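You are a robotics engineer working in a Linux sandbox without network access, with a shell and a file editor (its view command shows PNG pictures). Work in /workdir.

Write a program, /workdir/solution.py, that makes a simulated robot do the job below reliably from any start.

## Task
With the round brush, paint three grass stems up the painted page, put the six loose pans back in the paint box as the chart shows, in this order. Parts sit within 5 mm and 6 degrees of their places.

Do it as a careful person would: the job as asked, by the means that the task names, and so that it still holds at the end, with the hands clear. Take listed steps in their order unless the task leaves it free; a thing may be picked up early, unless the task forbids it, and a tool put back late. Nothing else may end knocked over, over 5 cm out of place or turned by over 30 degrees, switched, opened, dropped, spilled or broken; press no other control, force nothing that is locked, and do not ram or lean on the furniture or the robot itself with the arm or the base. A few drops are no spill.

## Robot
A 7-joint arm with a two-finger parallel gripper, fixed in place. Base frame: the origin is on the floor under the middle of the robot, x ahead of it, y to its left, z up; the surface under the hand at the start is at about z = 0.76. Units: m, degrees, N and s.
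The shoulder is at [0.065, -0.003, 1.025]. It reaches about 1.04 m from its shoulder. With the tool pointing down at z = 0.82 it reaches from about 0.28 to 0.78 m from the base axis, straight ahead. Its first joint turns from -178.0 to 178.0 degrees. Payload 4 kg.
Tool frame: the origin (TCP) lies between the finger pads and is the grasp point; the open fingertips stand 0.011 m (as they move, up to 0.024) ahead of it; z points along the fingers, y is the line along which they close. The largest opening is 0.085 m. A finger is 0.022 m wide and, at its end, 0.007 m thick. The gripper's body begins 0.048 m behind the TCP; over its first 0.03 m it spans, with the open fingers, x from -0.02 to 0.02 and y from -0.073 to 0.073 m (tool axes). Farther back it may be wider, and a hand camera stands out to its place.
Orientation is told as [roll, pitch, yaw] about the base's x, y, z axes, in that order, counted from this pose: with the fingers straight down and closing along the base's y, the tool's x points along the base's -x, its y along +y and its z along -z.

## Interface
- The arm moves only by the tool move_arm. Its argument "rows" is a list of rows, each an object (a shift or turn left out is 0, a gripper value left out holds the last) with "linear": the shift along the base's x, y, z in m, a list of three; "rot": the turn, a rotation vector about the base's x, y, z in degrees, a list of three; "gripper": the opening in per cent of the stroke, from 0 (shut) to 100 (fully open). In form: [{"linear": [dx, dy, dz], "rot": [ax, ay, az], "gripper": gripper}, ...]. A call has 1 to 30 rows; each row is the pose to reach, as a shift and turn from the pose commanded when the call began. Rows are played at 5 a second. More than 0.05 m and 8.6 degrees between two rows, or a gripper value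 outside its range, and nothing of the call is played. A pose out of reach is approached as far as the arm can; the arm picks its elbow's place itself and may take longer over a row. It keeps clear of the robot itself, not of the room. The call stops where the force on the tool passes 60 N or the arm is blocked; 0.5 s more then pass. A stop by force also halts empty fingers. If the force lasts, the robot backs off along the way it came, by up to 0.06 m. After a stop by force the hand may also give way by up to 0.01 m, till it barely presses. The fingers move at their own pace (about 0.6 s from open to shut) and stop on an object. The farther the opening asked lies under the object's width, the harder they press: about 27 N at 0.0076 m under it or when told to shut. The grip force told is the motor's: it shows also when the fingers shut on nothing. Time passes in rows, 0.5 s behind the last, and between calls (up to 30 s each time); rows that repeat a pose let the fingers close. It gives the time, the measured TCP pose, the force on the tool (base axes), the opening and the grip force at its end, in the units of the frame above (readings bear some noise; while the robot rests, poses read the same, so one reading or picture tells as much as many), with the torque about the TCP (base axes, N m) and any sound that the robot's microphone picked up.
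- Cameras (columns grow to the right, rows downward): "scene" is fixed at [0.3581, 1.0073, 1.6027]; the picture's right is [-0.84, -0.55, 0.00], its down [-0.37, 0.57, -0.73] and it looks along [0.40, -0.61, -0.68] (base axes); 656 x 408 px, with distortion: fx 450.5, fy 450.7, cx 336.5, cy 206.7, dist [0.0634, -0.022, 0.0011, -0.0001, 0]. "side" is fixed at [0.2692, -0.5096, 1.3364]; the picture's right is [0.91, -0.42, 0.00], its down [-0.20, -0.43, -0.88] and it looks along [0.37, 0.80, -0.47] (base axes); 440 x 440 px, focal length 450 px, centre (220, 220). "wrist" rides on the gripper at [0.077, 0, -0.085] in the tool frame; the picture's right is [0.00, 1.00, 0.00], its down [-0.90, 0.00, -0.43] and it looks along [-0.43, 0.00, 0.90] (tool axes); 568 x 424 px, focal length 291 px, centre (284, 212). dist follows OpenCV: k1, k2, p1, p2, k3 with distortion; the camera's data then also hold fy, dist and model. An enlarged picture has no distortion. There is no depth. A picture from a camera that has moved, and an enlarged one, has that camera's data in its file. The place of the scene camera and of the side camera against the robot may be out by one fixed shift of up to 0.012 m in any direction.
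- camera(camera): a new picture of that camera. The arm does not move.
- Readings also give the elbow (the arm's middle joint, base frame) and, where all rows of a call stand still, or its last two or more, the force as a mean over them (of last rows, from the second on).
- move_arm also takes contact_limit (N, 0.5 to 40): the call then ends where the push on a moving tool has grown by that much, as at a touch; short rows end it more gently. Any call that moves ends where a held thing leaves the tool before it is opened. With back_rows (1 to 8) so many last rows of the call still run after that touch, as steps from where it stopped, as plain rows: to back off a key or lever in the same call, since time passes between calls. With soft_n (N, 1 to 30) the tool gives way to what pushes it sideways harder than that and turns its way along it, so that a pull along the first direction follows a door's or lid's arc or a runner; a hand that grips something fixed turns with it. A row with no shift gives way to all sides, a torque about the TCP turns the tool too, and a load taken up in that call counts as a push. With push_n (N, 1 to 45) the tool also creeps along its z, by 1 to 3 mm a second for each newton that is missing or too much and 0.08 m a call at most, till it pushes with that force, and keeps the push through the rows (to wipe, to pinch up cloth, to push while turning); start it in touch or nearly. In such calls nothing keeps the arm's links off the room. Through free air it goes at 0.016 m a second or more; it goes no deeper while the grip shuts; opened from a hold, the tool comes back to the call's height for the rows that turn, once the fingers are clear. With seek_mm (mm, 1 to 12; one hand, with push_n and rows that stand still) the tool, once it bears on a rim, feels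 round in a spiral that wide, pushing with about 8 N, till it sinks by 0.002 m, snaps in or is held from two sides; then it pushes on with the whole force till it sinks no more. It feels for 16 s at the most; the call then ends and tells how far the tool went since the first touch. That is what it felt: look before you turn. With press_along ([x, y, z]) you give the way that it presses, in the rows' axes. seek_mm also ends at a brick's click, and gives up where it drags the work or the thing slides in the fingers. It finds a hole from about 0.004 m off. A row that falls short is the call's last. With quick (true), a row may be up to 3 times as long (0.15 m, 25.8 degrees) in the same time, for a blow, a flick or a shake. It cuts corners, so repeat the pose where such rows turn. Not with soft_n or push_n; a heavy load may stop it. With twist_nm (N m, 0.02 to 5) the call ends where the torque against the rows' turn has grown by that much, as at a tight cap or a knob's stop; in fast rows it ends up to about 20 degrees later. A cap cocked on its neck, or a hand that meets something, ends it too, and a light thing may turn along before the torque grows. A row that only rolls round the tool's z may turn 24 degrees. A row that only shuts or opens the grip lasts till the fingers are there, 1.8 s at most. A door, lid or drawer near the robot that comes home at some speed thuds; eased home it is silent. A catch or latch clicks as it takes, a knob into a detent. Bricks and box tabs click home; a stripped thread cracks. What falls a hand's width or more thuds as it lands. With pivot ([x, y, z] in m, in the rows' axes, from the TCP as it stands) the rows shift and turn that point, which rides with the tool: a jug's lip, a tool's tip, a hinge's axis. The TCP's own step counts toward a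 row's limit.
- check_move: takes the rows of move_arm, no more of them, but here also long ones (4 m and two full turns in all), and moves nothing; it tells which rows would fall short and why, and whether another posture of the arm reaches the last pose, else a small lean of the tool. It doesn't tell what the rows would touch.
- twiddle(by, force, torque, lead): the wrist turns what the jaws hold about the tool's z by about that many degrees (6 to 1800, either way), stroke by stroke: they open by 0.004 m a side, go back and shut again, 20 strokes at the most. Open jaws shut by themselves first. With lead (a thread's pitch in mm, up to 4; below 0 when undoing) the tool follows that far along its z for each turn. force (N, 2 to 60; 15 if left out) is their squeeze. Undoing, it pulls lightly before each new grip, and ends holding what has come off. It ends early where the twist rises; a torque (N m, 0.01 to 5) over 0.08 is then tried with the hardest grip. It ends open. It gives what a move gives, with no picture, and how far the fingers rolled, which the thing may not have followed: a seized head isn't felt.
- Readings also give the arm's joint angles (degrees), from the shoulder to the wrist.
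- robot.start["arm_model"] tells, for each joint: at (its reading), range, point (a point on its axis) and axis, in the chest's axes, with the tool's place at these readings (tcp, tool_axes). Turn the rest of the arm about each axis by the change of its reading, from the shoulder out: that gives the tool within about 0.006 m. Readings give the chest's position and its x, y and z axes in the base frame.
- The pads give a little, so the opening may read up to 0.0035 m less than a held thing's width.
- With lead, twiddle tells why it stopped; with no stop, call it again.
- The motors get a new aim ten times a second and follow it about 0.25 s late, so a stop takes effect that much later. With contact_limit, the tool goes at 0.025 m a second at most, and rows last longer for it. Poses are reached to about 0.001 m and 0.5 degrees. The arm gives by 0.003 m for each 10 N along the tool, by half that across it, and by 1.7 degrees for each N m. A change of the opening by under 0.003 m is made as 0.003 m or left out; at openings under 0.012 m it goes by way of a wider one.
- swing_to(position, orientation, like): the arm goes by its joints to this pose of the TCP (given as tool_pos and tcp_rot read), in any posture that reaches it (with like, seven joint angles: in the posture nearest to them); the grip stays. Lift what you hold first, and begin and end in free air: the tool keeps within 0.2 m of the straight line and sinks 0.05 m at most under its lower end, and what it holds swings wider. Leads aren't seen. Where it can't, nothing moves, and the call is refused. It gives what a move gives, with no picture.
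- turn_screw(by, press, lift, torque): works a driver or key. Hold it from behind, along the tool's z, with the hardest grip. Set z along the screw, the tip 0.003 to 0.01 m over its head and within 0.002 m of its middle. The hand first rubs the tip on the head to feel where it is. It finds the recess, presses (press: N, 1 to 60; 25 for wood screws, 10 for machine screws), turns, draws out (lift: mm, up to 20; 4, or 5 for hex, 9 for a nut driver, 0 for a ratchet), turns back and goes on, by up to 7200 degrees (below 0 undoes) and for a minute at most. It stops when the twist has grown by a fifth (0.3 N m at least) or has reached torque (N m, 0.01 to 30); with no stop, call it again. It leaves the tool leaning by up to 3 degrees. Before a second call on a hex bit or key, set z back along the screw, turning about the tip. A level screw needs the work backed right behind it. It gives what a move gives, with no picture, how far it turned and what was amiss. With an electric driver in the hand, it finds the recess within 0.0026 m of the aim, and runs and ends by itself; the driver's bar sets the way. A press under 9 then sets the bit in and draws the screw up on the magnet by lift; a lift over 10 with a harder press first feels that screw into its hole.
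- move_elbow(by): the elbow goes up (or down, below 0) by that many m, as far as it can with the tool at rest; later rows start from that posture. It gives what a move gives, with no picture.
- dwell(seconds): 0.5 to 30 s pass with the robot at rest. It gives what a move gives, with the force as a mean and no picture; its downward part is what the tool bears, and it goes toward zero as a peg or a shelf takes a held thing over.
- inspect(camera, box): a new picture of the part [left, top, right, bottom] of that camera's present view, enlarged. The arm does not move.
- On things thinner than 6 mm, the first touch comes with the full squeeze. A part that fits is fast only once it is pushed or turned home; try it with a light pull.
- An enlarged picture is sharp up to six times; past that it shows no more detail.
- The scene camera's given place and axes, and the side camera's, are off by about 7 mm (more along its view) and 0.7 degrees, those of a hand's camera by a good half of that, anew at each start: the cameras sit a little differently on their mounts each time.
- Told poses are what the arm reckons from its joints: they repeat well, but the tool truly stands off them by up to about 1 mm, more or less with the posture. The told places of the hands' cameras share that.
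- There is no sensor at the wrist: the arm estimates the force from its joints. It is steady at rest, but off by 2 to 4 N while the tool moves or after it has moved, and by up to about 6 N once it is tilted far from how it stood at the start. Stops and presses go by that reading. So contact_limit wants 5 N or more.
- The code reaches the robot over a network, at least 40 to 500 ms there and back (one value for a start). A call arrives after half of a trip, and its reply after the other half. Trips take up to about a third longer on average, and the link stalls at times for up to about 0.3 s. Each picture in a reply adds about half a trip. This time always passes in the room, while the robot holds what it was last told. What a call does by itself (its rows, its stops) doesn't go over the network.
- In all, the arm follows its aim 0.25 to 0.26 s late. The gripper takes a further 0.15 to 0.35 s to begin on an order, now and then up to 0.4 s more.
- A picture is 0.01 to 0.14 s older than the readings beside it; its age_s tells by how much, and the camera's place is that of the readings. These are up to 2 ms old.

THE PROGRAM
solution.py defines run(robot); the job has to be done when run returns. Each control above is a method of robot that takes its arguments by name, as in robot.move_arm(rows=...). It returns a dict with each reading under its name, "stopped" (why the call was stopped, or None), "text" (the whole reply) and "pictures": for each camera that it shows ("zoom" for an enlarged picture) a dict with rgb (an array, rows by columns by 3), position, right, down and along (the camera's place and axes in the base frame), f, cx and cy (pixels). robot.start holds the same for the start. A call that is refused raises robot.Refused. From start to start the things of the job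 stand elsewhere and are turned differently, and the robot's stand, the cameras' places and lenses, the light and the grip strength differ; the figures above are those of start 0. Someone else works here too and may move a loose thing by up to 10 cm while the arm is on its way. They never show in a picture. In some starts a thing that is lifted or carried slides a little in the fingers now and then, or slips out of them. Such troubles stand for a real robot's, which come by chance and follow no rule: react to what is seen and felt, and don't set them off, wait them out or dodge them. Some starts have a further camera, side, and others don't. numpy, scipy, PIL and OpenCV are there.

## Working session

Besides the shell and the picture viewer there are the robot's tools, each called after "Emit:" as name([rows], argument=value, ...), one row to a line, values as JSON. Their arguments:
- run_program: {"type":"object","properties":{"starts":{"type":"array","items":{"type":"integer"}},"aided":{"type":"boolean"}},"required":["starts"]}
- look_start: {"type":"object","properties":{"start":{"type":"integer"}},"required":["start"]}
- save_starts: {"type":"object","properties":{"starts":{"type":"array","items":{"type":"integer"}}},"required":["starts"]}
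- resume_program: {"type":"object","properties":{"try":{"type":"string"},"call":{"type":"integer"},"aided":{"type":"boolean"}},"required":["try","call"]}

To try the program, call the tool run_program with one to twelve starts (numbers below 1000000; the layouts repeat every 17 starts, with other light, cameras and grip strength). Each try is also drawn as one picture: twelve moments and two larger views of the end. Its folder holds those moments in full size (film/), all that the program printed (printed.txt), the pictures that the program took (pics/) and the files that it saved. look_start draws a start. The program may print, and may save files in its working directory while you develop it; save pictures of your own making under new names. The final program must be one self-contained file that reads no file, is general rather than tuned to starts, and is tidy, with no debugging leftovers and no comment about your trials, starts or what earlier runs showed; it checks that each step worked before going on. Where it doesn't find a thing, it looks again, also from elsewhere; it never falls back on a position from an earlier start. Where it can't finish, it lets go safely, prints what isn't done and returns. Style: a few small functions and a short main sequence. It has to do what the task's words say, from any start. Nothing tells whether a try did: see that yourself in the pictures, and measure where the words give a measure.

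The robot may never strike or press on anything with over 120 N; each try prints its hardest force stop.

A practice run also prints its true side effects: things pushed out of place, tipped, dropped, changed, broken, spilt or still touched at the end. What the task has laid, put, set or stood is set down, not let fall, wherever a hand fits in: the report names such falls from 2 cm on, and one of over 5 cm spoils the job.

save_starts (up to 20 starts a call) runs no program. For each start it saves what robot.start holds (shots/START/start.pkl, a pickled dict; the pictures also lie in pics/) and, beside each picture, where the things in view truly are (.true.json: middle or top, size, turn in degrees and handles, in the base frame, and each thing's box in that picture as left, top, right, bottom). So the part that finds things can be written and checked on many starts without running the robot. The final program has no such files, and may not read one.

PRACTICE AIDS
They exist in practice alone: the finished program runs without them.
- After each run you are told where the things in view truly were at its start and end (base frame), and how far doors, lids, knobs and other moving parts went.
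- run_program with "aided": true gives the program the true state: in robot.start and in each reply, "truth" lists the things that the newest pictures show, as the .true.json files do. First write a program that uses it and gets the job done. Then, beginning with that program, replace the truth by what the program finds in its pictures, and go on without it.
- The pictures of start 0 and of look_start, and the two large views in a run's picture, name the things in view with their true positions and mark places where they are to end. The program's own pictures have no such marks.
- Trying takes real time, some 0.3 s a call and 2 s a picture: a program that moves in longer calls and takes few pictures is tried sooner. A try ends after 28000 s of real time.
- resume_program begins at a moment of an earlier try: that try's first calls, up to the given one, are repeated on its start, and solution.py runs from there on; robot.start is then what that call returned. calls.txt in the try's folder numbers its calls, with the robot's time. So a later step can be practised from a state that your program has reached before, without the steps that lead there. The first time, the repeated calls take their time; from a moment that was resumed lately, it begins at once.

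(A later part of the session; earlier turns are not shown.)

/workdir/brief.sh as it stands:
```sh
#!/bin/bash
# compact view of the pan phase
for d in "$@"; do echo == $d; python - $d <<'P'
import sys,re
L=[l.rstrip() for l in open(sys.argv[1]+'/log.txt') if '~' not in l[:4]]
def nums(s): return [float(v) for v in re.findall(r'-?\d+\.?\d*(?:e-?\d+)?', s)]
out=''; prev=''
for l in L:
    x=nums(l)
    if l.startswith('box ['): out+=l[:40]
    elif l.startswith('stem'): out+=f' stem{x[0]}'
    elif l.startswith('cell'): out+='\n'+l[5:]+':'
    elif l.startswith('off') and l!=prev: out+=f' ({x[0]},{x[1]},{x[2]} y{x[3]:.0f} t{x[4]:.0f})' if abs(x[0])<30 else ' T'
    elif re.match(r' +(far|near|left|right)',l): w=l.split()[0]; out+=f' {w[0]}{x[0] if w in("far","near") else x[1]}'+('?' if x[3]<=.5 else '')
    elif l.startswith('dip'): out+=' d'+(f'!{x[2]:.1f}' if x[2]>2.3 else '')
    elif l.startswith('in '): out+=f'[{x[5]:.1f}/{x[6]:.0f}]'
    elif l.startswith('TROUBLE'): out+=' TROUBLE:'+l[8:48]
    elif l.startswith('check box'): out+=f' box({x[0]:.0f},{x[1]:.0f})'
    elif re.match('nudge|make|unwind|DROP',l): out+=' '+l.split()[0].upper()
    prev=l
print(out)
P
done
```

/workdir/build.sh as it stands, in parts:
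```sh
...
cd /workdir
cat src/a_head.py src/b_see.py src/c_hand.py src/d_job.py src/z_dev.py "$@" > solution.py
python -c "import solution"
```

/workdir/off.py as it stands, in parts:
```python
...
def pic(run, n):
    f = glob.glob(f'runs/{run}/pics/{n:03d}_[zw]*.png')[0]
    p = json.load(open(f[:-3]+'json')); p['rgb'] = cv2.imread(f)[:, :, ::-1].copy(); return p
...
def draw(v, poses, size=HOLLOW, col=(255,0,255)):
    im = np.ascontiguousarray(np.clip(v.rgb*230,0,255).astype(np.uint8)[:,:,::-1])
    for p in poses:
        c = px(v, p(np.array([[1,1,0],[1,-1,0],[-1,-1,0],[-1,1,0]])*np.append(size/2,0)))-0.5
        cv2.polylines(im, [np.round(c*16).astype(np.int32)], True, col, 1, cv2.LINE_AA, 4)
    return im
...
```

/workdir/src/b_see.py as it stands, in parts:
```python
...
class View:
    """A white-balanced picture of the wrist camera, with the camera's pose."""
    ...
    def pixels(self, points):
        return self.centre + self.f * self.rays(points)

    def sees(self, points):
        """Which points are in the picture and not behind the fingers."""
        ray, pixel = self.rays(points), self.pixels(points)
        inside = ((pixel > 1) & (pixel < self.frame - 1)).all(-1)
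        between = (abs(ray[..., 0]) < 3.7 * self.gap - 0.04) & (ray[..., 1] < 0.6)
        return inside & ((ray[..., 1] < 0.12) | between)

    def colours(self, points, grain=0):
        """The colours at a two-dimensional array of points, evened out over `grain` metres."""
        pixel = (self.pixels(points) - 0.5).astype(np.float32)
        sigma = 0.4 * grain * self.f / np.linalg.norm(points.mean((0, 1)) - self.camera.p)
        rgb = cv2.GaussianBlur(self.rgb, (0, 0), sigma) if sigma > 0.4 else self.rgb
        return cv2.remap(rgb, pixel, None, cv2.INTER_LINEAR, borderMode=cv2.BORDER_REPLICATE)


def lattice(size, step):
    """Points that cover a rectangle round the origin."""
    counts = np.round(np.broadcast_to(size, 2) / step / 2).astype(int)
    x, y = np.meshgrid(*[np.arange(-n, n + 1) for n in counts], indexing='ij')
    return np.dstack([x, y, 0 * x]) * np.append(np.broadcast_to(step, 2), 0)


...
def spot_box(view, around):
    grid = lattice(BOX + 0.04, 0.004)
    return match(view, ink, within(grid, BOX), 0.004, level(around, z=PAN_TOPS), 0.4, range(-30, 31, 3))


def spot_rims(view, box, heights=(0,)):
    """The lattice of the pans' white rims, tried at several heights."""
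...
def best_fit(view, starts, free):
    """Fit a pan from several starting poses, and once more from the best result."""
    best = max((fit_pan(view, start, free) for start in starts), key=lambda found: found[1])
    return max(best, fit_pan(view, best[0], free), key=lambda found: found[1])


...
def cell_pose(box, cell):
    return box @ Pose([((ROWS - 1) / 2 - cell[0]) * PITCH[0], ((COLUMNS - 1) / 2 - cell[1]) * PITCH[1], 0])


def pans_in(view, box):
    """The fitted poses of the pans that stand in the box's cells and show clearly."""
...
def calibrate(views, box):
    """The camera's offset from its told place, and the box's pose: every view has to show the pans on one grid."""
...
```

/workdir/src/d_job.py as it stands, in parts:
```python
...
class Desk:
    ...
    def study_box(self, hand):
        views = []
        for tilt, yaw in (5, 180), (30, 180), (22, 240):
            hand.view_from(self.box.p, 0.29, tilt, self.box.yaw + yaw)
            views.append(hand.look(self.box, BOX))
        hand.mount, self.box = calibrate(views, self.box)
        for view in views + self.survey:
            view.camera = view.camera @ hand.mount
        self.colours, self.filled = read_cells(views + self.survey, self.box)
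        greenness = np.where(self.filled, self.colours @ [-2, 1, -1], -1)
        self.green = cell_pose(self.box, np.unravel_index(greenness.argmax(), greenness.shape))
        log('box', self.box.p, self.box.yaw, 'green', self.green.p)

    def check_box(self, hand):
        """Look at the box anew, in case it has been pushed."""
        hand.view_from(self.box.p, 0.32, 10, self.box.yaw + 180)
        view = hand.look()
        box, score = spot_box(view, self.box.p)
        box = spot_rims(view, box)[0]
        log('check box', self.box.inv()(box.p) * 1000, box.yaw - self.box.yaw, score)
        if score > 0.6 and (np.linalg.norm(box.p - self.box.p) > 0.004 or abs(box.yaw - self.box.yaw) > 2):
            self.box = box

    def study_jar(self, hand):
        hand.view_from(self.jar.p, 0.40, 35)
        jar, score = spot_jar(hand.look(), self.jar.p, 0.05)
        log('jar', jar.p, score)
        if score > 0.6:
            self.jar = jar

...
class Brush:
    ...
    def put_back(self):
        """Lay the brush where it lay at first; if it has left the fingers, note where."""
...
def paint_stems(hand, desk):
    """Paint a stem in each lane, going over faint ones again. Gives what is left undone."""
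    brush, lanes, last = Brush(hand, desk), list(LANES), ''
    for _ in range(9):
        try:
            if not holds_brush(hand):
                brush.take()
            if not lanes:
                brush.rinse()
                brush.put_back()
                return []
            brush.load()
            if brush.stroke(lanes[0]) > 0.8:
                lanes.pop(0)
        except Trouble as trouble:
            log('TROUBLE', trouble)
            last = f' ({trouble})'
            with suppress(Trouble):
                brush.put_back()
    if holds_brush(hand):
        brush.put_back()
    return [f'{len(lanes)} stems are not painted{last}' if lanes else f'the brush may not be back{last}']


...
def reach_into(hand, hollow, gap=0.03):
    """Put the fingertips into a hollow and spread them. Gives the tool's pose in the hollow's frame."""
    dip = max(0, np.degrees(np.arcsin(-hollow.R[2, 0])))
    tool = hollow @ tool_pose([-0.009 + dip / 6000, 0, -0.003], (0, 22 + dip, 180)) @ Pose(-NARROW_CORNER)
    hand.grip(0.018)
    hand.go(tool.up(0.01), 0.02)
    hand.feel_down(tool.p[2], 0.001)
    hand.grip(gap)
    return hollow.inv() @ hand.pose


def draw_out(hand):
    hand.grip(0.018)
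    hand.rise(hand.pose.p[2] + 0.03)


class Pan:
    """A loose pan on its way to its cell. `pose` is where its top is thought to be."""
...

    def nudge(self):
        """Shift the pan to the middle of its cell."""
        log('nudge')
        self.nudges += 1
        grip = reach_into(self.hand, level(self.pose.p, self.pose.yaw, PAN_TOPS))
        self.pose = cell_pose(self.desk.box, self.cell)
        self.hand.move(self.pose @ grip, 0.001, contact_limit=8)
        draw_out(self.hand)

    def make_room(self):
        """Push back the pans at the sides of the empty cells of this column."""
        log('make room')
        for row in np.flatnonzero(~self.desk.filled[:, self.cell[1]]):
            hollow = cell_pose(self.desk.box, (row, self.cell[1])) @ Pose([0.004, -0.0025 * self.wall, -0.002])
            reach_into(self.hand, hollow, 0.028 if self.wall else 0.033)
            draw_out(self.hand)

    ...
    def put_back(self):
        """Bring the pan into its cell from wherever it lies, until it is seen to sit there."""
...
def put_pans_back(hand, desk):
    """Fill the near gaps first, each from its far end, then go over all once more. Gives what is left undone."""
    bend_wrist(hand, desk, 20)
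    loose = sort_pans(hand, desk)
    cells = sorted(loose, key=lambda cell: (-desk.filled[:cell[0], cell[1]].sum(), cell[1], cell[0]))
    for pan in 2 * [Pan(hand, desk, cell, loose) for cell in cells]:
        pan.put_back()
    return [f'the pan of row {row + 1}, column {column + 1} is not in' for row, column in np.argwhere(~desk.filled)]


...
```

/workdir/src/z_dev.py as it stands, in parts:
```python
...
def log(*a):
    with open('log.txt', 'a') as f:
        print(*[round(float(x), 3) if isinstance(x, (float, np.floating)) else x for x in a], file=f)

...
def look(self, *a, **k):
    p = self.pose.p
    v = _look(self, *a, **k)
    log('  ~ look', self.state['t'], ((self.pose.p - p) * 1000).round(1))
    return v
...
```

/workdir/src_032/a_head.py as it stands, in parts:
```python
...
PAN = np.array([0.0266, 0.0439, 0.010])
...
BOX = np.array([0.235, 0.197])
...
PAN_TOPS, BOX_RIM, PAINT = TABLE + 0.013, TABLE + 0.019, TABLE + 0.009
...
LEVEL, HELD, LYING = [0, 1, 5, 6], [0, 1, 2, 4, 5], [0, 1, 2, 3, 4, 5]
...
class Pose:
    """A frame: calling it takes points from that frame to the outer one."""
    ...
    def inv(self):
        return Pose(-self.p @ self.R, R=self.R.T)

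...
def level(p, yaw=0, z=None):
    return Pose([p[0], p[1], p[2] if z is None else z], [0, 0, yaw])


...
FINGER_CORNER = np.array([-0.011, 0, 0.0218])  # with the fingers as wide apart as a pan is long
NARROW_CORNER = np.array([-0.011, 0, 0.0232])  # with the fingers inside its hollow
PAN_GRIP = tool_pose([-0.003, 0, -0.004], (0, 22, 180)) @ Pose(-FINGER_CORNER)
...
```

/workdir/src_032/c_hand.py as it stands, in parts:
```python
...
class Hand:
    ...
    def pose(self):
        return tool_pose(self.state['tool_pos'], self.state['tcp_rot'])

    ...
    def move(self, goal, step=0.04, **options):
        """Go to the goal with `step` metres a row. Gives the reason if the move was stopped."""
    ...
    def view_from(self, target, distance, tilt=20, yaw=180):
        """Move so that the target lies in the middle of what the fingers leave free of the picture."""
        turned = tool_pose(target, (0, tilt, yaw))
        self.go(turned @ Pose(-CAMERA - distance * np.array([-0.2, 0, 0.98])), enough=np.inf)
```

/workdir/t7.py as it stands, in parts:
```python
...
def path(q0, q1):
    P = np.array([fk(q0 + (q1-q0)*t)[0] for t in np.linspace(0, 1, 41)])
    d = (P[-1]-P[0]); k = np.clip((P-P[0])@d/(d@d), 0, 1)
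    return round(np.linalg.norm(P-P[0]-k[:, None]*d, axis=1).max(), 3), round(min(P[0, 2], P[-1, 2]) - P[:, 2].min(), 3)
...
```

View /workdir/m.png

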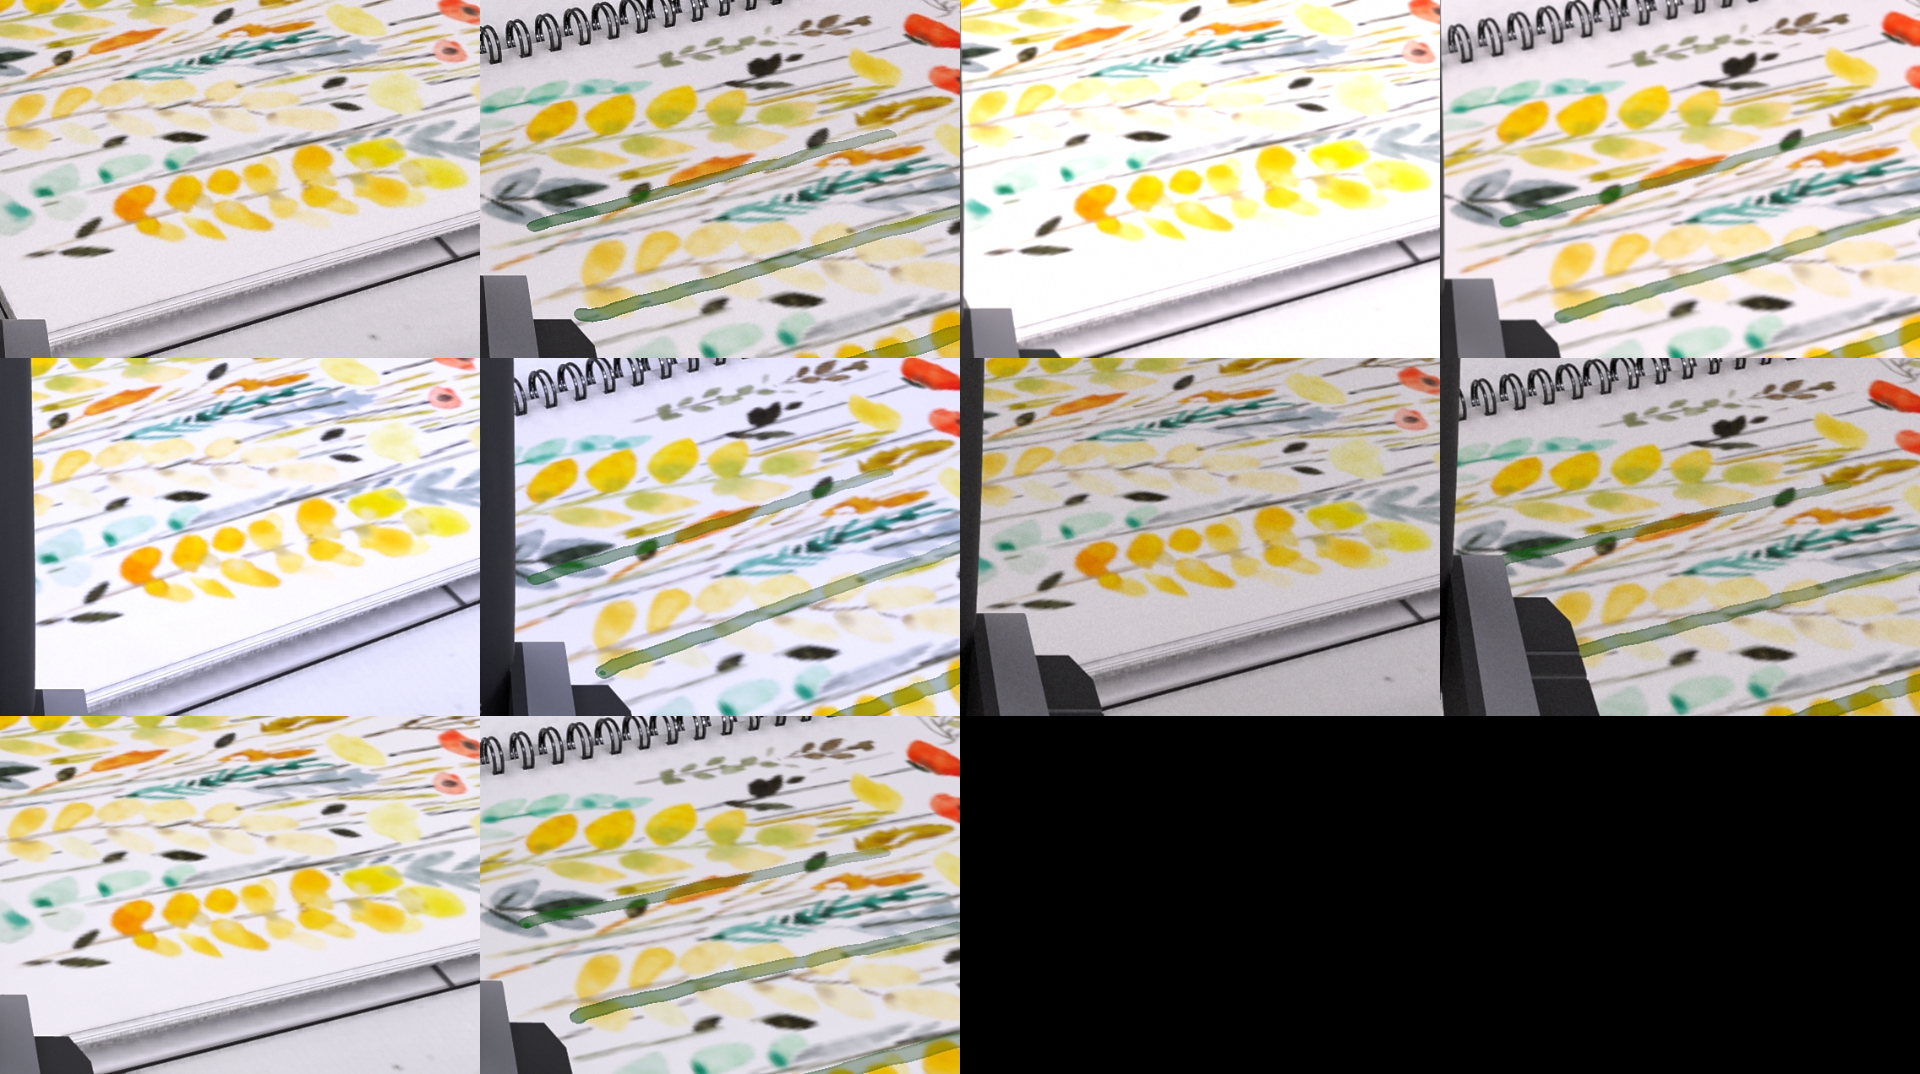

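```bash
cd /workdir; cat > t40.py <<'E'
# offsets of the pans in every picture of a run
from off import *
import sys, os, solution
def nums_of(run): return sorted(int(os.path.basename(f)[:3]) for f in glob.glob(f'runs/{run}/pics/*_[zw]*.json'))[1:]
def calib(run):
    fs=nums_of(run)
    box=spot_box(View(pic(run,fs[0]),Pose(),0.085),(0.7,0.2))[0]
    z=sorted(int(os.path.basename(f)[:3]) for f in glob.glob(f'runs/{run}/pics/*_zoom.json'))
    return calibrate([View(pic(run,n),Pose(),0.085) for n in z[:3]],box)
if __name__=='__main__':
  run=sys.argv[1]; mount,box=calib(run)
  cells=[tuple(map(int,c)) for c in sys.argv[2:]]
  for n in nums_of(run):
    v=View(pic(run,n),mount,0.056); o=''
    if v.camera.p[2]>1.1 or v.camera.R[2,2]>-0.85: continue
    for c in cells:
        pl=cell_pose(box,c)
        if v.sees(pl(lattice(PAN[:2],PAN[:2]/2))).all():
            p,s=best_fit(v,[pl@Pose([0.001,y,0]) for y in (0,0.004,-0.004)],LEVEL)
            if s>0.5: d=pl.inv()(p.p)*1000; o+=f' {c[0]}{c[1]}:({d[0]:.1f},{d[1]:.1f})'
    if o: print(n,round(v.camera.p[2],2),o)
E
python t40.py 034_start109 20 21 22 23 30 31 32 33 11 12 13; sed -n 195,312p runs/034_start109/calls.txt | awk '{printf "%s:%s ", $1, substr($4,1,1)}'
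```

```text
7 1.06  21:(0.2,-1.2) 23:(0.3,-1.2) 30:(0.1,1.3) 31:(0.2,1.2) 33:(0.4,-0.3) 11:(0.2,-1.6) 12:(0.3,-0.8) 13:(0.4,-0.2)
10 1.04  21:(-0.4,-0.9) 23:(-0.2,-0.8) 30:(-0.5,1.5) 31:(-0.4,1.4) 33:(-0.2,0.1) 11:(-0.4,-1.5) 12:(-0.3,-0.5) 13:(-0.2,0.2)
12 1.05  21:(-0.1,-1.1) 23:(0.1,-0.9) 30:(-0.2,1.5) 31:(-0.1,1.3) 33:(0.1,-0.1) 11:(-0.1,-1.4) 12:(0.0,-0.6) 13:(0.1,0.1)
217 0.92  21:(1.5,-1.2) 23:(0.2,-1.0) 31:(2.1,0.9) 33:(0.3,-0.2) 11:(1.0,-1.7) 12:(-0.0,-0.9) 13:(0.1,0.0)
230 0.94  22:(1.0,-0.5)
240 0.92  21:(1.0,-1.1) 22:(0.2,0.1) 23:(-0.3,-0.8) 31:(1.6,1.1) 33:(-0.1,0.0)
253 0.94  32:(1.9,-0.1)
262 0.92  21:(3.3,-0.8) 11:(2.9,-1.0)
286 0.92  21:(2.9,-0.4) 30:(0.4,1.7) 31:(2.5,1.8) 11:(2.6,-0.7)
302 0.94  20:(2.0,0.1)
322 0.94  22:(3.6,0.0)
333 0.94  22:(-0.2,1.0)
336 0.94  32:(0.3,0.4)
353 0.94  20:(0.1,2.7)
195:i 196:m 197:m 198:i 199:m 200:m 201:m 202:m 203:m 204:i 205:m 206:i 207:m 208:m 209:m 210:m 211:i 212:m 213:m 214:m 215:m 216:i 217:m 218:m 219:i 220:m 221:m 222:m 223:m 224:m 225:i 226:m 227:i 228:m 229:m 230:m 231:m 232:m 233:i 234:m 235:m 236:m 237:m 238:i 239:m 240:m 241:i 242:m 243:m 244:m 245:m 246:m 247:i 248:m 249:i 250:m 251:m 252:m 253:m 254:m 255:m 256:m 257:m 258:i 259:m 260:m 261:m 262:m 263:i 264:m 265:m 266:i 267:m 268:m 269:m 270:m 271:m 272:m 273:m 274:m 275:m 276:i 277:m 278:m 279:i 280:m 281:m 282:i 283:m 284:m 285:m 286:m 287:m 288:m 289:m 290:m 291:m 292:i 293:m 294:m 295:i 296:m 297:m 298:i 299:m 300:m 301:m 302:m 303:m 304:m 305:m 306:m 307:m 308:i 309:m 310:m 311:i 312:m 
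```

View /workdir/start0/pics/000_scene.png

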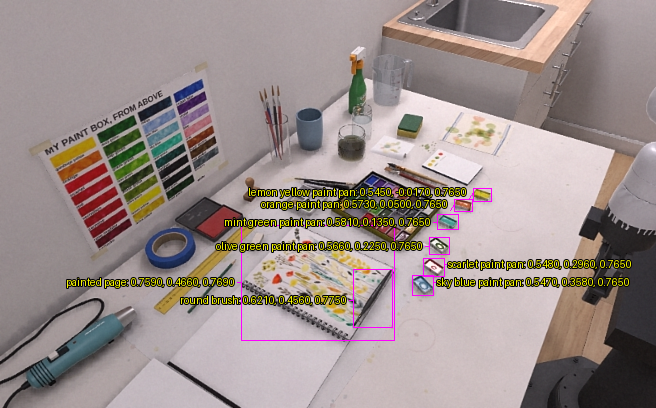

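```bash
cd /workdir; python - <<'E'
from t40 import *
run='034_start109'; mount,box=calib(run)
ns=[n for n in nums_of(run) if n>=300]; print(ns)
ims=[]
for n in ns:
    v=View(pic(run,n),mount,0.056)
    im=draw(v,[cell_pose(box,c) for c in np.ndindex(8,4)])
    cv2.putText(im,str(n),(5,25),0,0.8,(255,255,0),2); ims.append(cv2.resize(im,(480,358)))
while len(ims)%4: ims.append(ims[0]*0)
cv2.imwrite('m.png',np.vstack([np.hstack(ims[k:k+4]) for k in range(0,len(ims),4)]))
E
```

```text
[302, 305, 316, 319, 322, 333, 336, 339, 349, 353]
```

View /workdir/m.png

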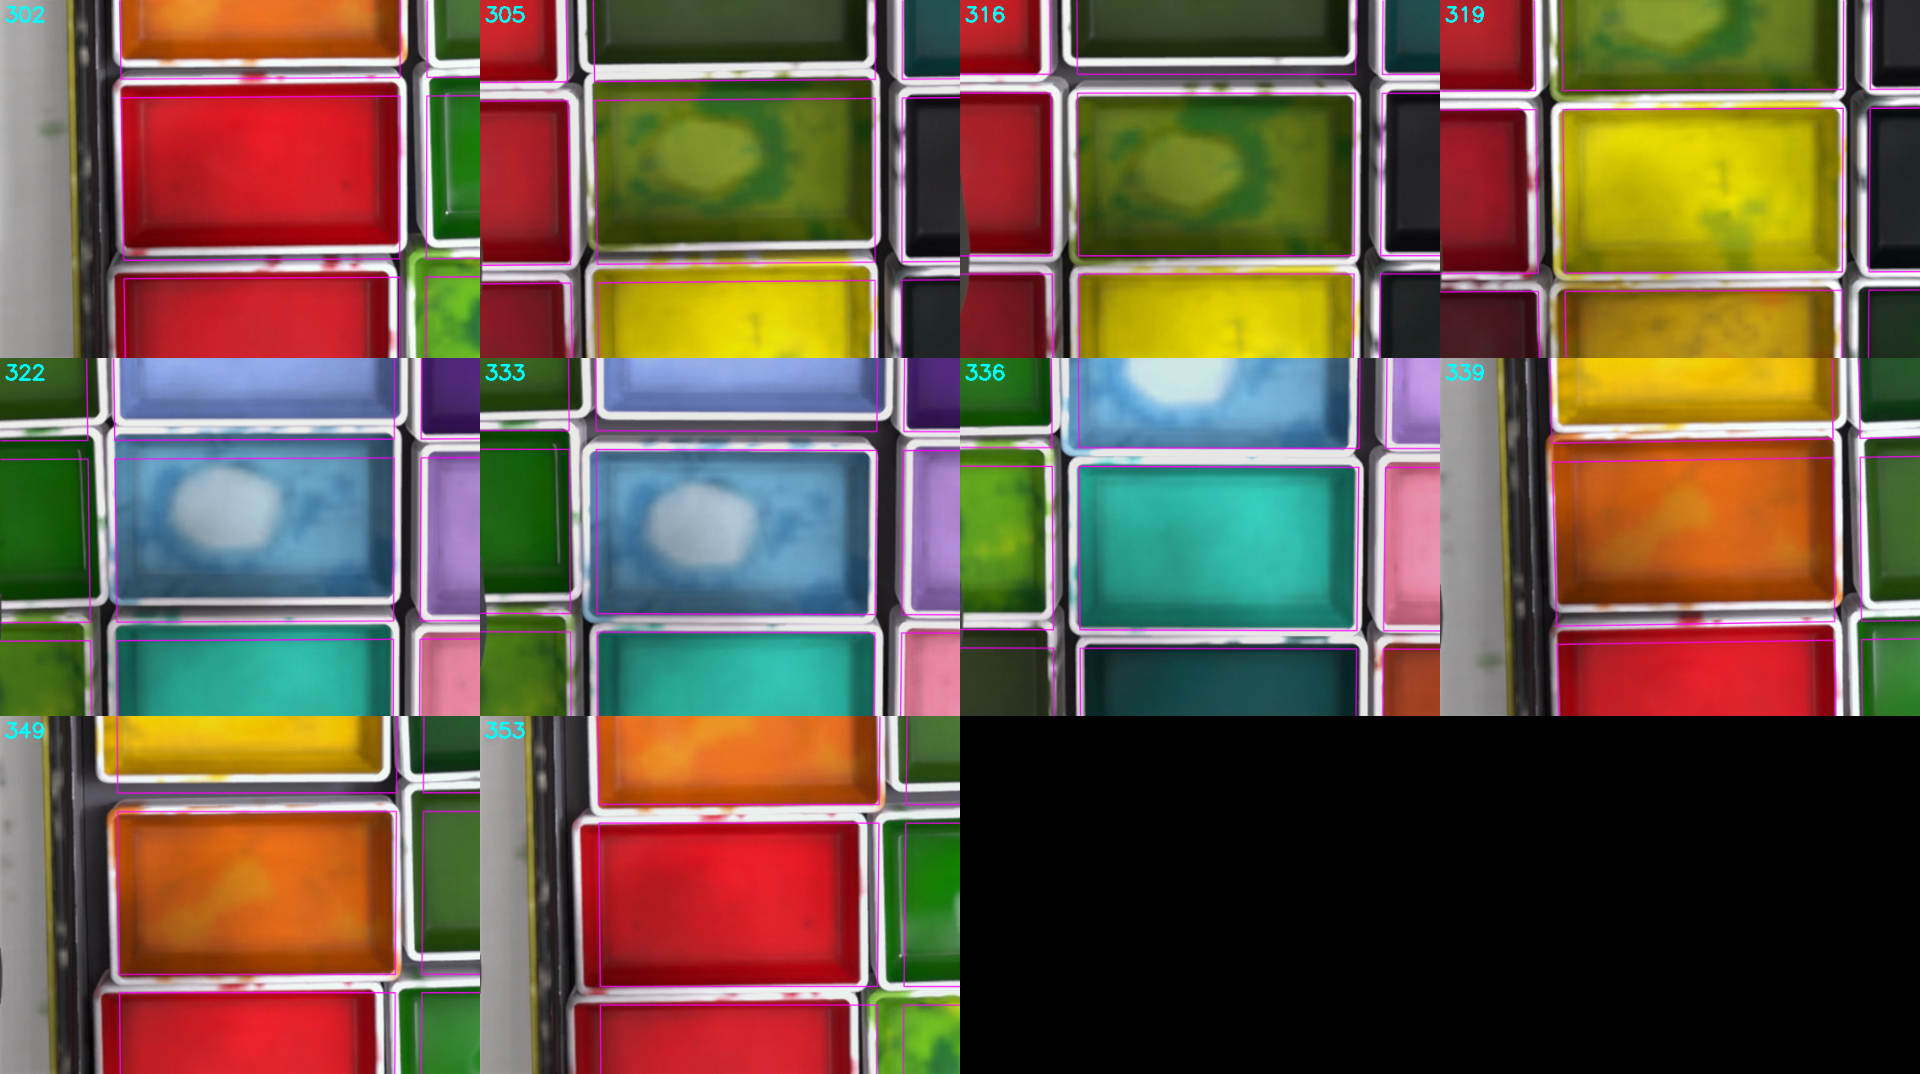

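```bash
cd /workdir; cat > t41.py <<'E'
# wall position and pan place in the hover pictures over column 0
from t40 import *
def wall_y(v,box,row):
    c=cell_pose(Pose(),(row,0)).p*[1,0,0]+[0,BOX[1]/2,0.006]
    s=np.arange(-0.014,0.016,0.0001)
    pts=box(c+np.linspace(-.008,.008,13)[:,None,None]*np.array([1,0,0])+s[None,:,None]*np.array([0,1,0]))
    ok=v.sees(pts).all(0)
    pr=np.median(v.colours(pts).mean(-1),0)
    k=np.flatnonzero((pr<0.3)&ok)
    return round(s[k[-1]]*1000,1) if len(k) else None
if __name__=='__main__':
 for run in sys.argv[1:]:
  mount,box=calib(run); o=''
  for n in nums_of(run):
    v=View(pic(run,n),mount,0.056)
    if abs(v.camera.p[2]-0.94)>0.012 or v.camera.R[2,2]>-0.85: continue
    for c in (1,0),(2,0):
        pl=cell_pose(box,c)
        if np.linalg.norm(v.pixels(pl.p)-v.frame/2)<80:
            p,s=best_fit(v,[pl@Pose([0.001,y,0]) for y in (0,0.004,-0.004)],LEVEL)
            d=pl.inv()(p.p)*1000; o+=f' | {n} r{c[0]} ({d[0]:.1f},{d[1]:.1f}) w{wall_y(v,box,c[0])}'
  print(run,o)
E
python t41.py 034_start108 034_start109 034_start110 034_start111 034_start112 033_start103 032_start100 032_start101 032_start102 032_start104 032_start105 032_start106 032_start107
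```

```text
034_start108  | 299 r1 (0.1,0.7) w-8.2 | 325 r2 (1.5,0.9) w-8.1 | 362 r1 (2.7,1.1) w-7.3 | 372 r1 (0.4,-1.4) w-7.5 | 375 r2 (0.3,1.0) w-7.7
034_start109  | 276 r1 (1.1,-0.5) w-4.9 | 302 r2 (2.0,0.1) w-4.8 | 339 r1 (3.2,-0.2) w-5.4 | 349 r1 (-0.2,0.4) w-4.6 | 353 r2 (0.1,2.7) w-4.4
034_start110  | 281 r1 (1.7,0.3) w-4.7 | 303 r2 (4.1,-0.7) w-4.1 | 314 r2 (0.2,-1.1) w-4.7 | 340 r1 (4.6,1.9) w-3.5 | 350 r1 (-0.4,-0.5) w-4.2 | 353 r2 (-0.1,0.1) w-4.3
034_start111  | 326 r1 (1.0,0.5) w-4.2 | 348 r2 (3.8,0.3) w-4.1 | 359 r2 (0.1,-0.6) w-3.2 | 385 r1 (4.7,1.5) w-3.0 | 395 r1 (-0.2,-1.2) w-2.5 | 398 r2 (0.1,-0.0) w-2.4
034_start112  | 378 r1 (0.7,0.5) w-4.5 | 412 r2 (2.5,0.7) w-4.1 | 448 r1 (3.3,0.7) w-5.2 | 458 r1 (0.5,-0.8) w-5.0 | 462 r2 (0.3,1.0) w-4.6
033_start103  | 310 r1 (0.6,0.6) w-4.8 | 333 r2 (1.0,1.3) w-4.2 | 370 r1 (2.3,0.6) w-4.3 | 373 r2 (1.1,1.2) w-4.3
032_start100  | 302 r1 (-0.2,0.0) w-5.6 | 328 r2 (2.9,-2.8) w-7.3 | 339 r2 (0.1,-3.4) w-6.6 | 375 r1 (3.9,-2.1) w-7.0 | 386 r1 (-0.3,-3.1) w-5.9 | 389 r2 (0.0,-2.4) w-9.3
032_start101  | 330 r1 (0.6,0.1) w-4.7 | 354 r2 (1.6,0.9) w-4.1 | 391 r1 (2.6,0.7) w-3.9 | 394 r2 (1.4,1.0) w-4.3
032_start102 
032_start104  | 311 r1 (0.6,-1.0) w-6.9 | 334 r2 (3.2,-1.4) w-7.1 | 344 r2 (-0.5,0.0) w-3.9 | 391 r1 (4.0,3.1) w-3.9 | 402 r1 (-0.1,2.4) w-4.8 | 405 r2 (-0.7,3.6) w-3.2 | 415 r2 (-0.2,1.6) w-3.6
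032_start105  | 309 r1 (0.3,0.3) w-3.5 | 340 r2 (2.0,0.3) w-3.5 | 366 r1 (3.5,0.1) w-3.5 | 376 r1 (0.3,-0.0) w-2.2 | 379 r2 (0.3,1.0) w-2.4
032_start106  | 365 r1 (-1.9,1.8) w-5.9 | 376 r1 (-0.2,-1.1) w-6.1 | 431 r2 (3.4,1.2) w-5.7 | 441 r2 (0.5,-0.9) w-6.4 | 467 r1 (4.8,-0.3) w-7.1 | 477 r1 (-0.1,-0.7) w-6.1 | 480 r2 (-0.1,-0.1) w-6.6
032_start107  | 358 r1 (2.2,-0.5) w-3.3 | 381 r2 (2.7,1.0) w-3.5 | 392 r2 (0.8,-0.7) w-1.8 | 433 r1 (3.8,1.1) w-2.2 | 444 r1 (-0.2,-0.0) w-1.7 | 447 r2 (0.0,-0.4) w-1.9
```

```bash
cd /workdir; python - <<'E'
from t40 import *
run='034_start109'; mount,box=calib(run)
ims=[]
for n in 276,302,339,349,353:
    v=View(pic(run,n),mount,0.056)
    print(n,(box.inv()(v.camera.p)*1000).round(1))
    g=lattice([0.05,0.07],0.0002)[::-1,::-1]
    pts=(box@Pose([0.055,0.072,0.003]))(g)
    im=np.clip(v.colours(pts)*230,0,255).astype(np.uint8)[:,:,::-1].copy()
    cv2.line(im,(175-100,0),(175-100,250),(255,0,255),1)
    cv2.putText(im,str(n),(5,25),0,0.8,(255,255,0),2); ims.append(im)
cv2.imwrite('m.png',cv2.resize(np.vstack(ims),None,fx=1.2,fy=0.9))
E
```

```text
276 [103.5  68.3 164.3]
302 [ 78.8  67.2 164.7]
339 [105.8  65.7 164.6]
349 [104.3  66.7 164.2]
353 [ 79.3  67.8 164. ]
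```

View /workdir/m.png

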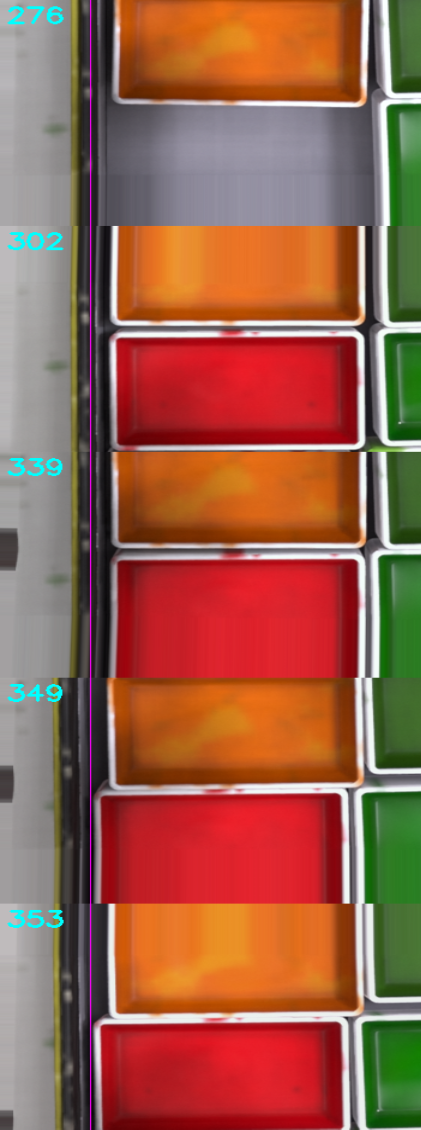

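```bash
cd /workdir; python - <<'E'
s=open('t41.py').read()
s=s.replace("""    ok=v.sees(pts).all(0)
    pr=np.median(v.colours(pts).mean(-1),0)
    k=np.flatnonzero((pr<0.3)&ok)
    return round(s[k[-1]]*1000,1) if len(k) else None
""","""    rgb=np.median(v.colours(pts),0); yl=(rgb[:,1]-rgb[:,2])/(rgb.mean(1)+0.1)-abs(rgb[:,0]-rgb[:,1])*2
    return round(s[gaussian_filter1d(yl,2).argmax()]*1000,1)
""").replace("np.arange(-0.014,0.016,0.0001)","np.arange(-0.008,0.006,0.0001)")
open('t41.py','w').write(s)
E
python t41.py 034_start108 034_start109 034_start110 034_start111 034_start112 033_start103 032_start100 032_start101 032_start104 032_start105 032_start106 032_start107; grep -n -A14 '^nudge' runs/032_start104/log.txt | cut -c1-150 | tail -52
```

```text
034_start108  | 299 r1 (0.1,0.7) w-3.9 | 325 r2 (1.5,0.9) w-3.9 | 362 r1 (2.7,1.1) w-3.7 | 372 r1 (0.4,-1.4) w-2.5 | 375 r2 (0.3,1.0) w-2.7
034_start109  | 276 r1 (1.1,-0.5) w-4.2 | 302 r2 (2.0,0.1) w-4.3 | 339 r1 (3.2,-0.2) w-4.4 | 349 r1 (-0.2,0.4) w-1.4 | 353 r2 (0.1,2.7) w-1.7
034_start110  | 281 r1 (1.7,0.3) w-4.1 | 303 r2 (4.1,-0.7) w-3.6 | 314 r2 (0.2,-1.1) w-3.3 | 340 r1 (4.6,1.9) w-2.9 | 350 r1 (-0.4,-0.5) w-1.9 | 353 r2 (-0.1,0.1) w-2.0
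034_start111  | 326 r1 (1.0,0.5) w-3.6 | 348 r2 (3.8,0.3) w-3.5 | 359 r2 (0.1,-0.6) w-2.7 | 385 r1 (4.7,1.5) w-2.5 | 395 r1 (-0.2,-1.2) w-2.0 | 398 r2 (0.1,-0.0) w-1.8
034_start112  | 378 r1 (0.7,0.5) w-2.5 | 412 r2 (2.5,0.7) w-2.6 | 448 r1 (3.3,0.7) w-2.3 | 458 r1 (0.5,-0.8) w-2.4 | 462 r2 (0.3,1.0) w-2.5
033_start103  | 310 r1 (0.6,0.6) w-3.2 | 333 r2 (1.0,1.3) w-3.7 | 370 r1 (2.3,0.6) w-3.5 | 373 r2 (1.1,1.2) w-3.7
032_start100  | 302 r1 (-0.2,0.0) w-4.0 | 328 r2 (2.9,-2.8) w-6.7 | 339 r2 (0.1,-3.4) w-6.1 | 375 r1 (3.9,-2.1) w-6.5 | 386 r1 (-0.3,-3.1) w-4.9 | 389 r2 (0.0,-2.4) w-4.9
032_start101  | 330 r1 (0.6,0.1) w-3.5 | 354 r2 (1.6,0.9) w-3.7 | 391 r1 (2.6,0.7) w-3.4 | 394 r2 (1.4,1.0) w-3.6
032_start104  | 311 r1 (0.6,-1.0) w-6.2 | 334 r2 (3.2,-1.4) w-6.4 | 344 r2 (-0.5,0.0) w-2.0 | 391 r1 (4.0,3.1) w-2.4 | 402 r1 (-0.1,2.4) w2.0 | 405 r2 (-0.7,3.6) w1.4 | 415 r2 (-0.2,1.6) w2.9
032_start105  | 309 r1 (0.3,0.3) w-3.0 | 340 r2 (2.0,0.3) w-3.0 | 366 r1 (3.5,0.1) w-3.0 | 376 r1 (0.3,-0.0) w-1.7 | 379 r2 (0.3,1.0) w-1.9
032_start106  | 365 r1 (-1.9,1.8) w-4.1 | 376 r1 (-0.2,-1.1) w-1.4 | 431 r2 (3.4,1.2) w-1.4 | 441 r2 (0.5,-0.9) w-1.1 | 467 r1 (4.8,-0.3) w-0.9 | 477 r1 (-0.1,-0.7) w-1.0 | 480 r2 (-0.1,-0.1) w-0.8
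032_start107  | 358 r1 (2.2,-0.5) w-2.8 | 381 r2 (2.7,1.0) w-2.9 | 392 r2 (0.8,-0.7) w-1.3 | 433 r1 (3.8,1.1) w-1.2 | 444 r1 (-0.2,-0.0) w-1.2 | 447 r2 (0.0,-0.4) w-1.4
472-  ~ look 687.4 [0. 0. 0.]
473-pan [0.6798 0.2039 0.7733] -5.949 0.703 1.0 5.756
474-off [-0.   1.4  0.3] -0.411 0.703
475-cell 3 2
476-  ~ 689.3 [0.6512, 0.2067, 0.8338] [0.0, 22.1, 174.1] F [3.1, 1.4, -0.7] gap 0.056 q [40, 45, 25, 89, -14, 30, -19]   
--
482:nudge
483-  ~ 693.8 [0.6516, 0.2076, 0.8338] [0.0, 22.0, 174.1] F [2.9, 0.5, -0.7] gap 0.018 q [40, 45, 26, 89, -14, 30, -19]   
484-  ~ 695.0 [0.6454, 0.2098, 0.8055] [0.0, 22.0, 174.1] F [0.7, 1.3, 1.7] gap 0.018 q [40, 47, 24, 91, -15, 26, -19]   
485-  ~ 698.0 [0.6461, 0.2102, 0.7955] [0.0, 22.0, 174.1] F [1.1, 1.0, 1.2] gap 0.018 q [39, 48, 24, 91, -15, 25, -19]   
486-  ~ 699.9 [0.646, 0.2103, 0.7954] [0.0, 22.0, 174.1] F [0.8, 0.9, 0.6] gap 0.03 q [39, 48, 24, 91, -15, 25, -19]   
487-  ~ 701.8 [0.6456, 0.2053, 0.7955] [0.0, 22.0, 174.6] F [0.8, 1.6, 0.3] gap 0.03 q [38, 48, 23, 92, -15, 24, -18]   
488-  ~ 703.7 [0.6456, 0.2054, 0.7956] [0.0, 22.0, 174.6] F [0.8, 1.7, 0.5] gap 0.018 q [38, 48, 23, 92, -15, 24, -18]   
489-  ~ 705.0 [0.6455, 0.2059, 0.8256] [0.0, 22.0, 174.6] F [0.0, -0.5, 0.0] gap 0.018 q [39, 45, 25, 91, -14, 28, -19]   
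490-  ~ 706.1 [0.6514, 0.2042, 0.833] [0.0, 21.9, 174.6] F [0.3, 0.6, -0.3] gap 0.018 q [39, 45, 25, 89, -14, 30, -18]   
491-  ~ 708.0 [0.6515, 0.2043, 0.8329] [0.0, 22.0, 174.6] F [0.3, 0.6, -0.2] gap 0.056 q [39, 45, 25, 89, -14, 30, -18]   
492-  ~ look 708.0 [0. 0. 0.]
493-pan [0.6526 0.2058 0.773 ] -5.226 0.558 1.0 10.661
494-off [-0.1  0.6  0. ] 0.311 0.558
495-cell 1 0
496-  ~ 710.5 [0.7145, 0.2897, 0.8338] [-0.1, 21.9, 174.1] F [-0.1, 0.4, 1.5] gap 0.056 q [41, 56, 27, 65, -14, 44, -26]   
--
502:nudge
503-  ~ 714.9 [0.7145, 0.2896, 0.8338] [-0.2, 21.9, 174.1] F [-0.3, 0.6, 1.1] gap 0.018 q [41, 56, 27, 65, -14, 44, -26]   
504-  ~ 716.2 [0.7127, 0.2929, 0.8057] [-0.2, 21.9, 175.0] F [1.4, 0.7, 0.5] gap 0.018 q [41, 58, 26, 66, -14, 41, -26]   
505-  ~ 719.3 [0.7133, 0.2928, 0.7956] [-0.2, 21.9, 175.0] F [0.9, 0.0, -0.4] gap 0.018 q [41, 58, 25, 67, -14, 40, -26]   
506-  ~ 721.0 [0.7133, 0.2929, 0.7956] [-0.2, 21.9, 175.5] F [-0.2, 1.0, -0.7] gap 0.03 q [41, 58, 25, 67, -14, 39, -25]   
507-  ~ 723.1 [0.7088, 0.2907, 0.7953] [-0.2, 21.9, 174.5] F [0.9, 1.6, 0.3] gap 0.03 q [41, 58, 26, 68, -14, 39, -26]   
508-  ~ 725.0 [0.709, 0.2906, 0.7956] [-0.2, 21.9, 174.5] F [0.8, 0.1, 1.3] gap 0.018 q [41, 58, 26, 68, -14, 39, -26]   
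509-  ~ 726.3 [0.7089, 0.2904, 0.8255] [-0.1, 21.9, 174.5] F [1.2, 0.6, -2.5] gap 0.018 q [41, 56, 26, 67, -14, 42, -26]   
510-  ~ 727.4 [0.7145, 0.2886, 0.8335] [-0.2, 21.9, 174.5] F [-0.6, 0.9, -0.4] gap 0.018 q [41, 56, 26, 65, -14, 44, -26]   
511-  ~ 729.6 [0.7145, 0.2888, 0.8336] [0.4, 22.0, 174.7] F [0.0, 1.9, 1.1] gap 0.056 q [41, 56, 26, 65, -13, 44, -26]   
512-  ~ look 729.6 [0. 0. 0.]
513-pan [0.7156 0.2922 0.7731] -4.928 0.688 0.893 10.975
514-off [-0.1  2.7  0.1] 0.609 0.688
515-cell 2 0
516-  ~ 732.3 [0.6877, 0.2928, 0.8323] [-0.4, 22.3, 176.2] F [0.2, 0.6, -0.5] gap 0.056 q [43, 53, 26, 72, -13, 39, -25]   
--
522:nudge
523-  ~ 737.4 [0.6865, 0.2929, 0.8334] [-0.4, 22.3, 176.2] F [1.5, 0.6, -0.8] gap 0.018 q [43, 52, 26, 73, -13, 39, -25]   
524-  ~ 738.8 [0.6807, 0.2967, 0.805] [0.2, 21.9, 177.0] F [-0.2, 0.3, -0.2] gap 0.018 q [44, 54, 25, 74, -13, 36, -25]   
525-  ~ 741.7 [0.6811, 0.2964, 0.7956] [0.3, 21.9, 177.0] F [1.4, 0.3, 2.2] gap 0.018 q [43, 55, 25, 74, -13, 35, -26]   
526-  ~ 743.6 [0.681, 0.2964, 0.7957] [0.3, 21.9, 177.0] F [1.5, 0.0, 1.0] gap 0.03 q [44, 55, 25, 74, -13, 35, -26]   
527-  ~ 745.3 [0.6811, 0.2932, 0.7957] [0.4, 21.9, 174.7] F [0.6, 2.3, -0.2] gap 0.03 q [44, 56, 27, 74, -15, 36, -27]   
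528-  ~ 747.2 [0.6812, 0.2929, 0.7958] [0.3, 21.9, 174.7] F [0.4, 2.1, -0.2] gap 0.017 q [44, 56, 27, 74, -15, 36, -27]   
529-  ~ 748.5 [0.6813, 0.2928, 0.8259] [0.3, 21.9, 174.7] F [1.4, 0.8, -0.4] gap 0.017 q [45, 53, 28, 73, -14, 40, -27]   
530-  ~ 749.6 [0.6876, 0.2923, 0.8335] [-0.2, 21.8, 174.4] F [0.5, 1.3, -0.6] gap 0.017 q [44, 53, 27, 71, -14, 41, -26]   
531-  ~ 751.5 [0.6876, 0.2922, 0.8335] [-0.2, 21.9, 174.4] F [0.2, 1.4, -0.7] gap 0.057 q [44, 53, 28, 71, -14, 41, -26]   
532-  ~ look 751.5 [0. 0. 0.]
533-pan [0.6882 0.2939 0.7726] -5.289 0.585 1.0 4.095
534-off [-0.4  1.8 -0.4] 0.249 0.585
535-  ~ 754.4 [0.6871, 0.2922, 0.9495] [-0.2, 21.8, 174.4] F [1.0, 2.0, -0.7] gap 0.057 q [44, 46, 29, 63, -11, 56, -27]   
```

```bash
cd /workdir; python - <<'E'
p='src/d_job.py'; s=open(p).read()
old=s[s.index("    def check_box(self, hand):"):s.index("    def study_jar(self, hand):")]
new='''    def check_box(self, hand):
        """Look at the box anew, in case it has been pushed; the pans that no other is pushed against show it best."""
        hand.view_from(self.box.p, 0.32, 10, self.box.yaw + 180)
        view = hand.look()
        box, score = spot_box(view, self.box.p)
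        box = spot_rims(view, box)[0]
        log('check box', self.box.inv()(box.p) * 1000, box.yaw - self.box.yaw, score)
        if score > 0.6 and (np.linalg.norm(box.p - self.box.p) > 0.004 or abs(box.yaw - self.box.yaw) > 2):
            self.box = box
        pans = pans_in(hand.look(self.box, BOX), self.box)
        shifts = [pan.p - cell_pose(self.box, cell).p for cell, pan in pans.items() if self.untouched[cell]]
        log('shift', len(shifts), np.median(shifts, axis=0) * 1000)
        if len(shifts) > 7:
            self.box.p += np.median(shifts, axis=0)

'''
s=s.replace(old,new)
s=s.replace("""        greenness = np.where""","""        self.untouched = np.logical_and.accumulate(self.filled[::-1])[::-1]
        greenness = np.where""")
old=s[s.index("    def nudge(self):"):s.index("    def make_room(self):")]
new='''    def nudge(self):
        """Shift the pan to the middle of its cell. By the box's wall, narrow fingers pull it by its near rim."""
        log('nudge')
        self.nudges += 1
        hollow, self.pose = level(self.pose.p, self.pose.yaw, PAN_TOPS), cell_pose(self.desk.box, self.cell)
        if self.wall and self.pose.inv()(hollow.p)[0] > 0.001:
            grip = Pose([-0.002, -0.0015 * self.wall, 0]) @ reach_into(
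                self.hand, hollow @ Pose([0, -0.0015 * self.wall, 0]), NARROW)
        else:
            grip = reach_into(self.hand, hollow)
        self.hand.move(self.pose @ grip, 0.001, contact_limit=8)
        draw_out(self.hand)

'''
s=s.replace(old,new)
s=s.replace("hand.grip(0.018)","hand.grip(NARROW)")
old=s[s.index("    for pan in 2 * [Pan("):s.index("    return [f'the pan of row")]
new='''    pans = [Pan(hand, desk, cell, loose) for cell in cells]
    for pan in pans:
        pan.put_back()
    desk.check_box(hand)
    for pan in pans:
        pan.put_back()
'''
s=s.replace(old,new)
open(p,'w').write(s)
p='src/a_head.py'; s=open(p).read()
s=s.replace("NARROW_CORNER = np.array([-0.011, 0, 0.0232])  # with the fingers inside its hollow","NARROW, NARROW_CORNER = 0.018, np.array([-0.011, 0, 0.0232])  # with the fingers inside its hollow")
open(p,'w').write(s)
E
cat dev_pans.py; ./build.sh dev_pans.py; sed -i "s/elif re.match('nudge/elif l.startswith('shift'): out+=' '+l\n    elif re.match('nudge/" brief.sh
```

```text
def paint_stems(hand, desk):
    return []
```

```bash
cd /workdir; python - <<'E'
p='src/d_job.py'; s=open(p).read()
s=s.replace("""    desk.check_box(hand)
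    for pan in pans:""","""    with suppress(Trouble):
        desk.check_box(hand)
    for pan in pans:""")
open(p,'w').write(s)
E
./build.sh dev_pans.py
```

```text
(no output)
```

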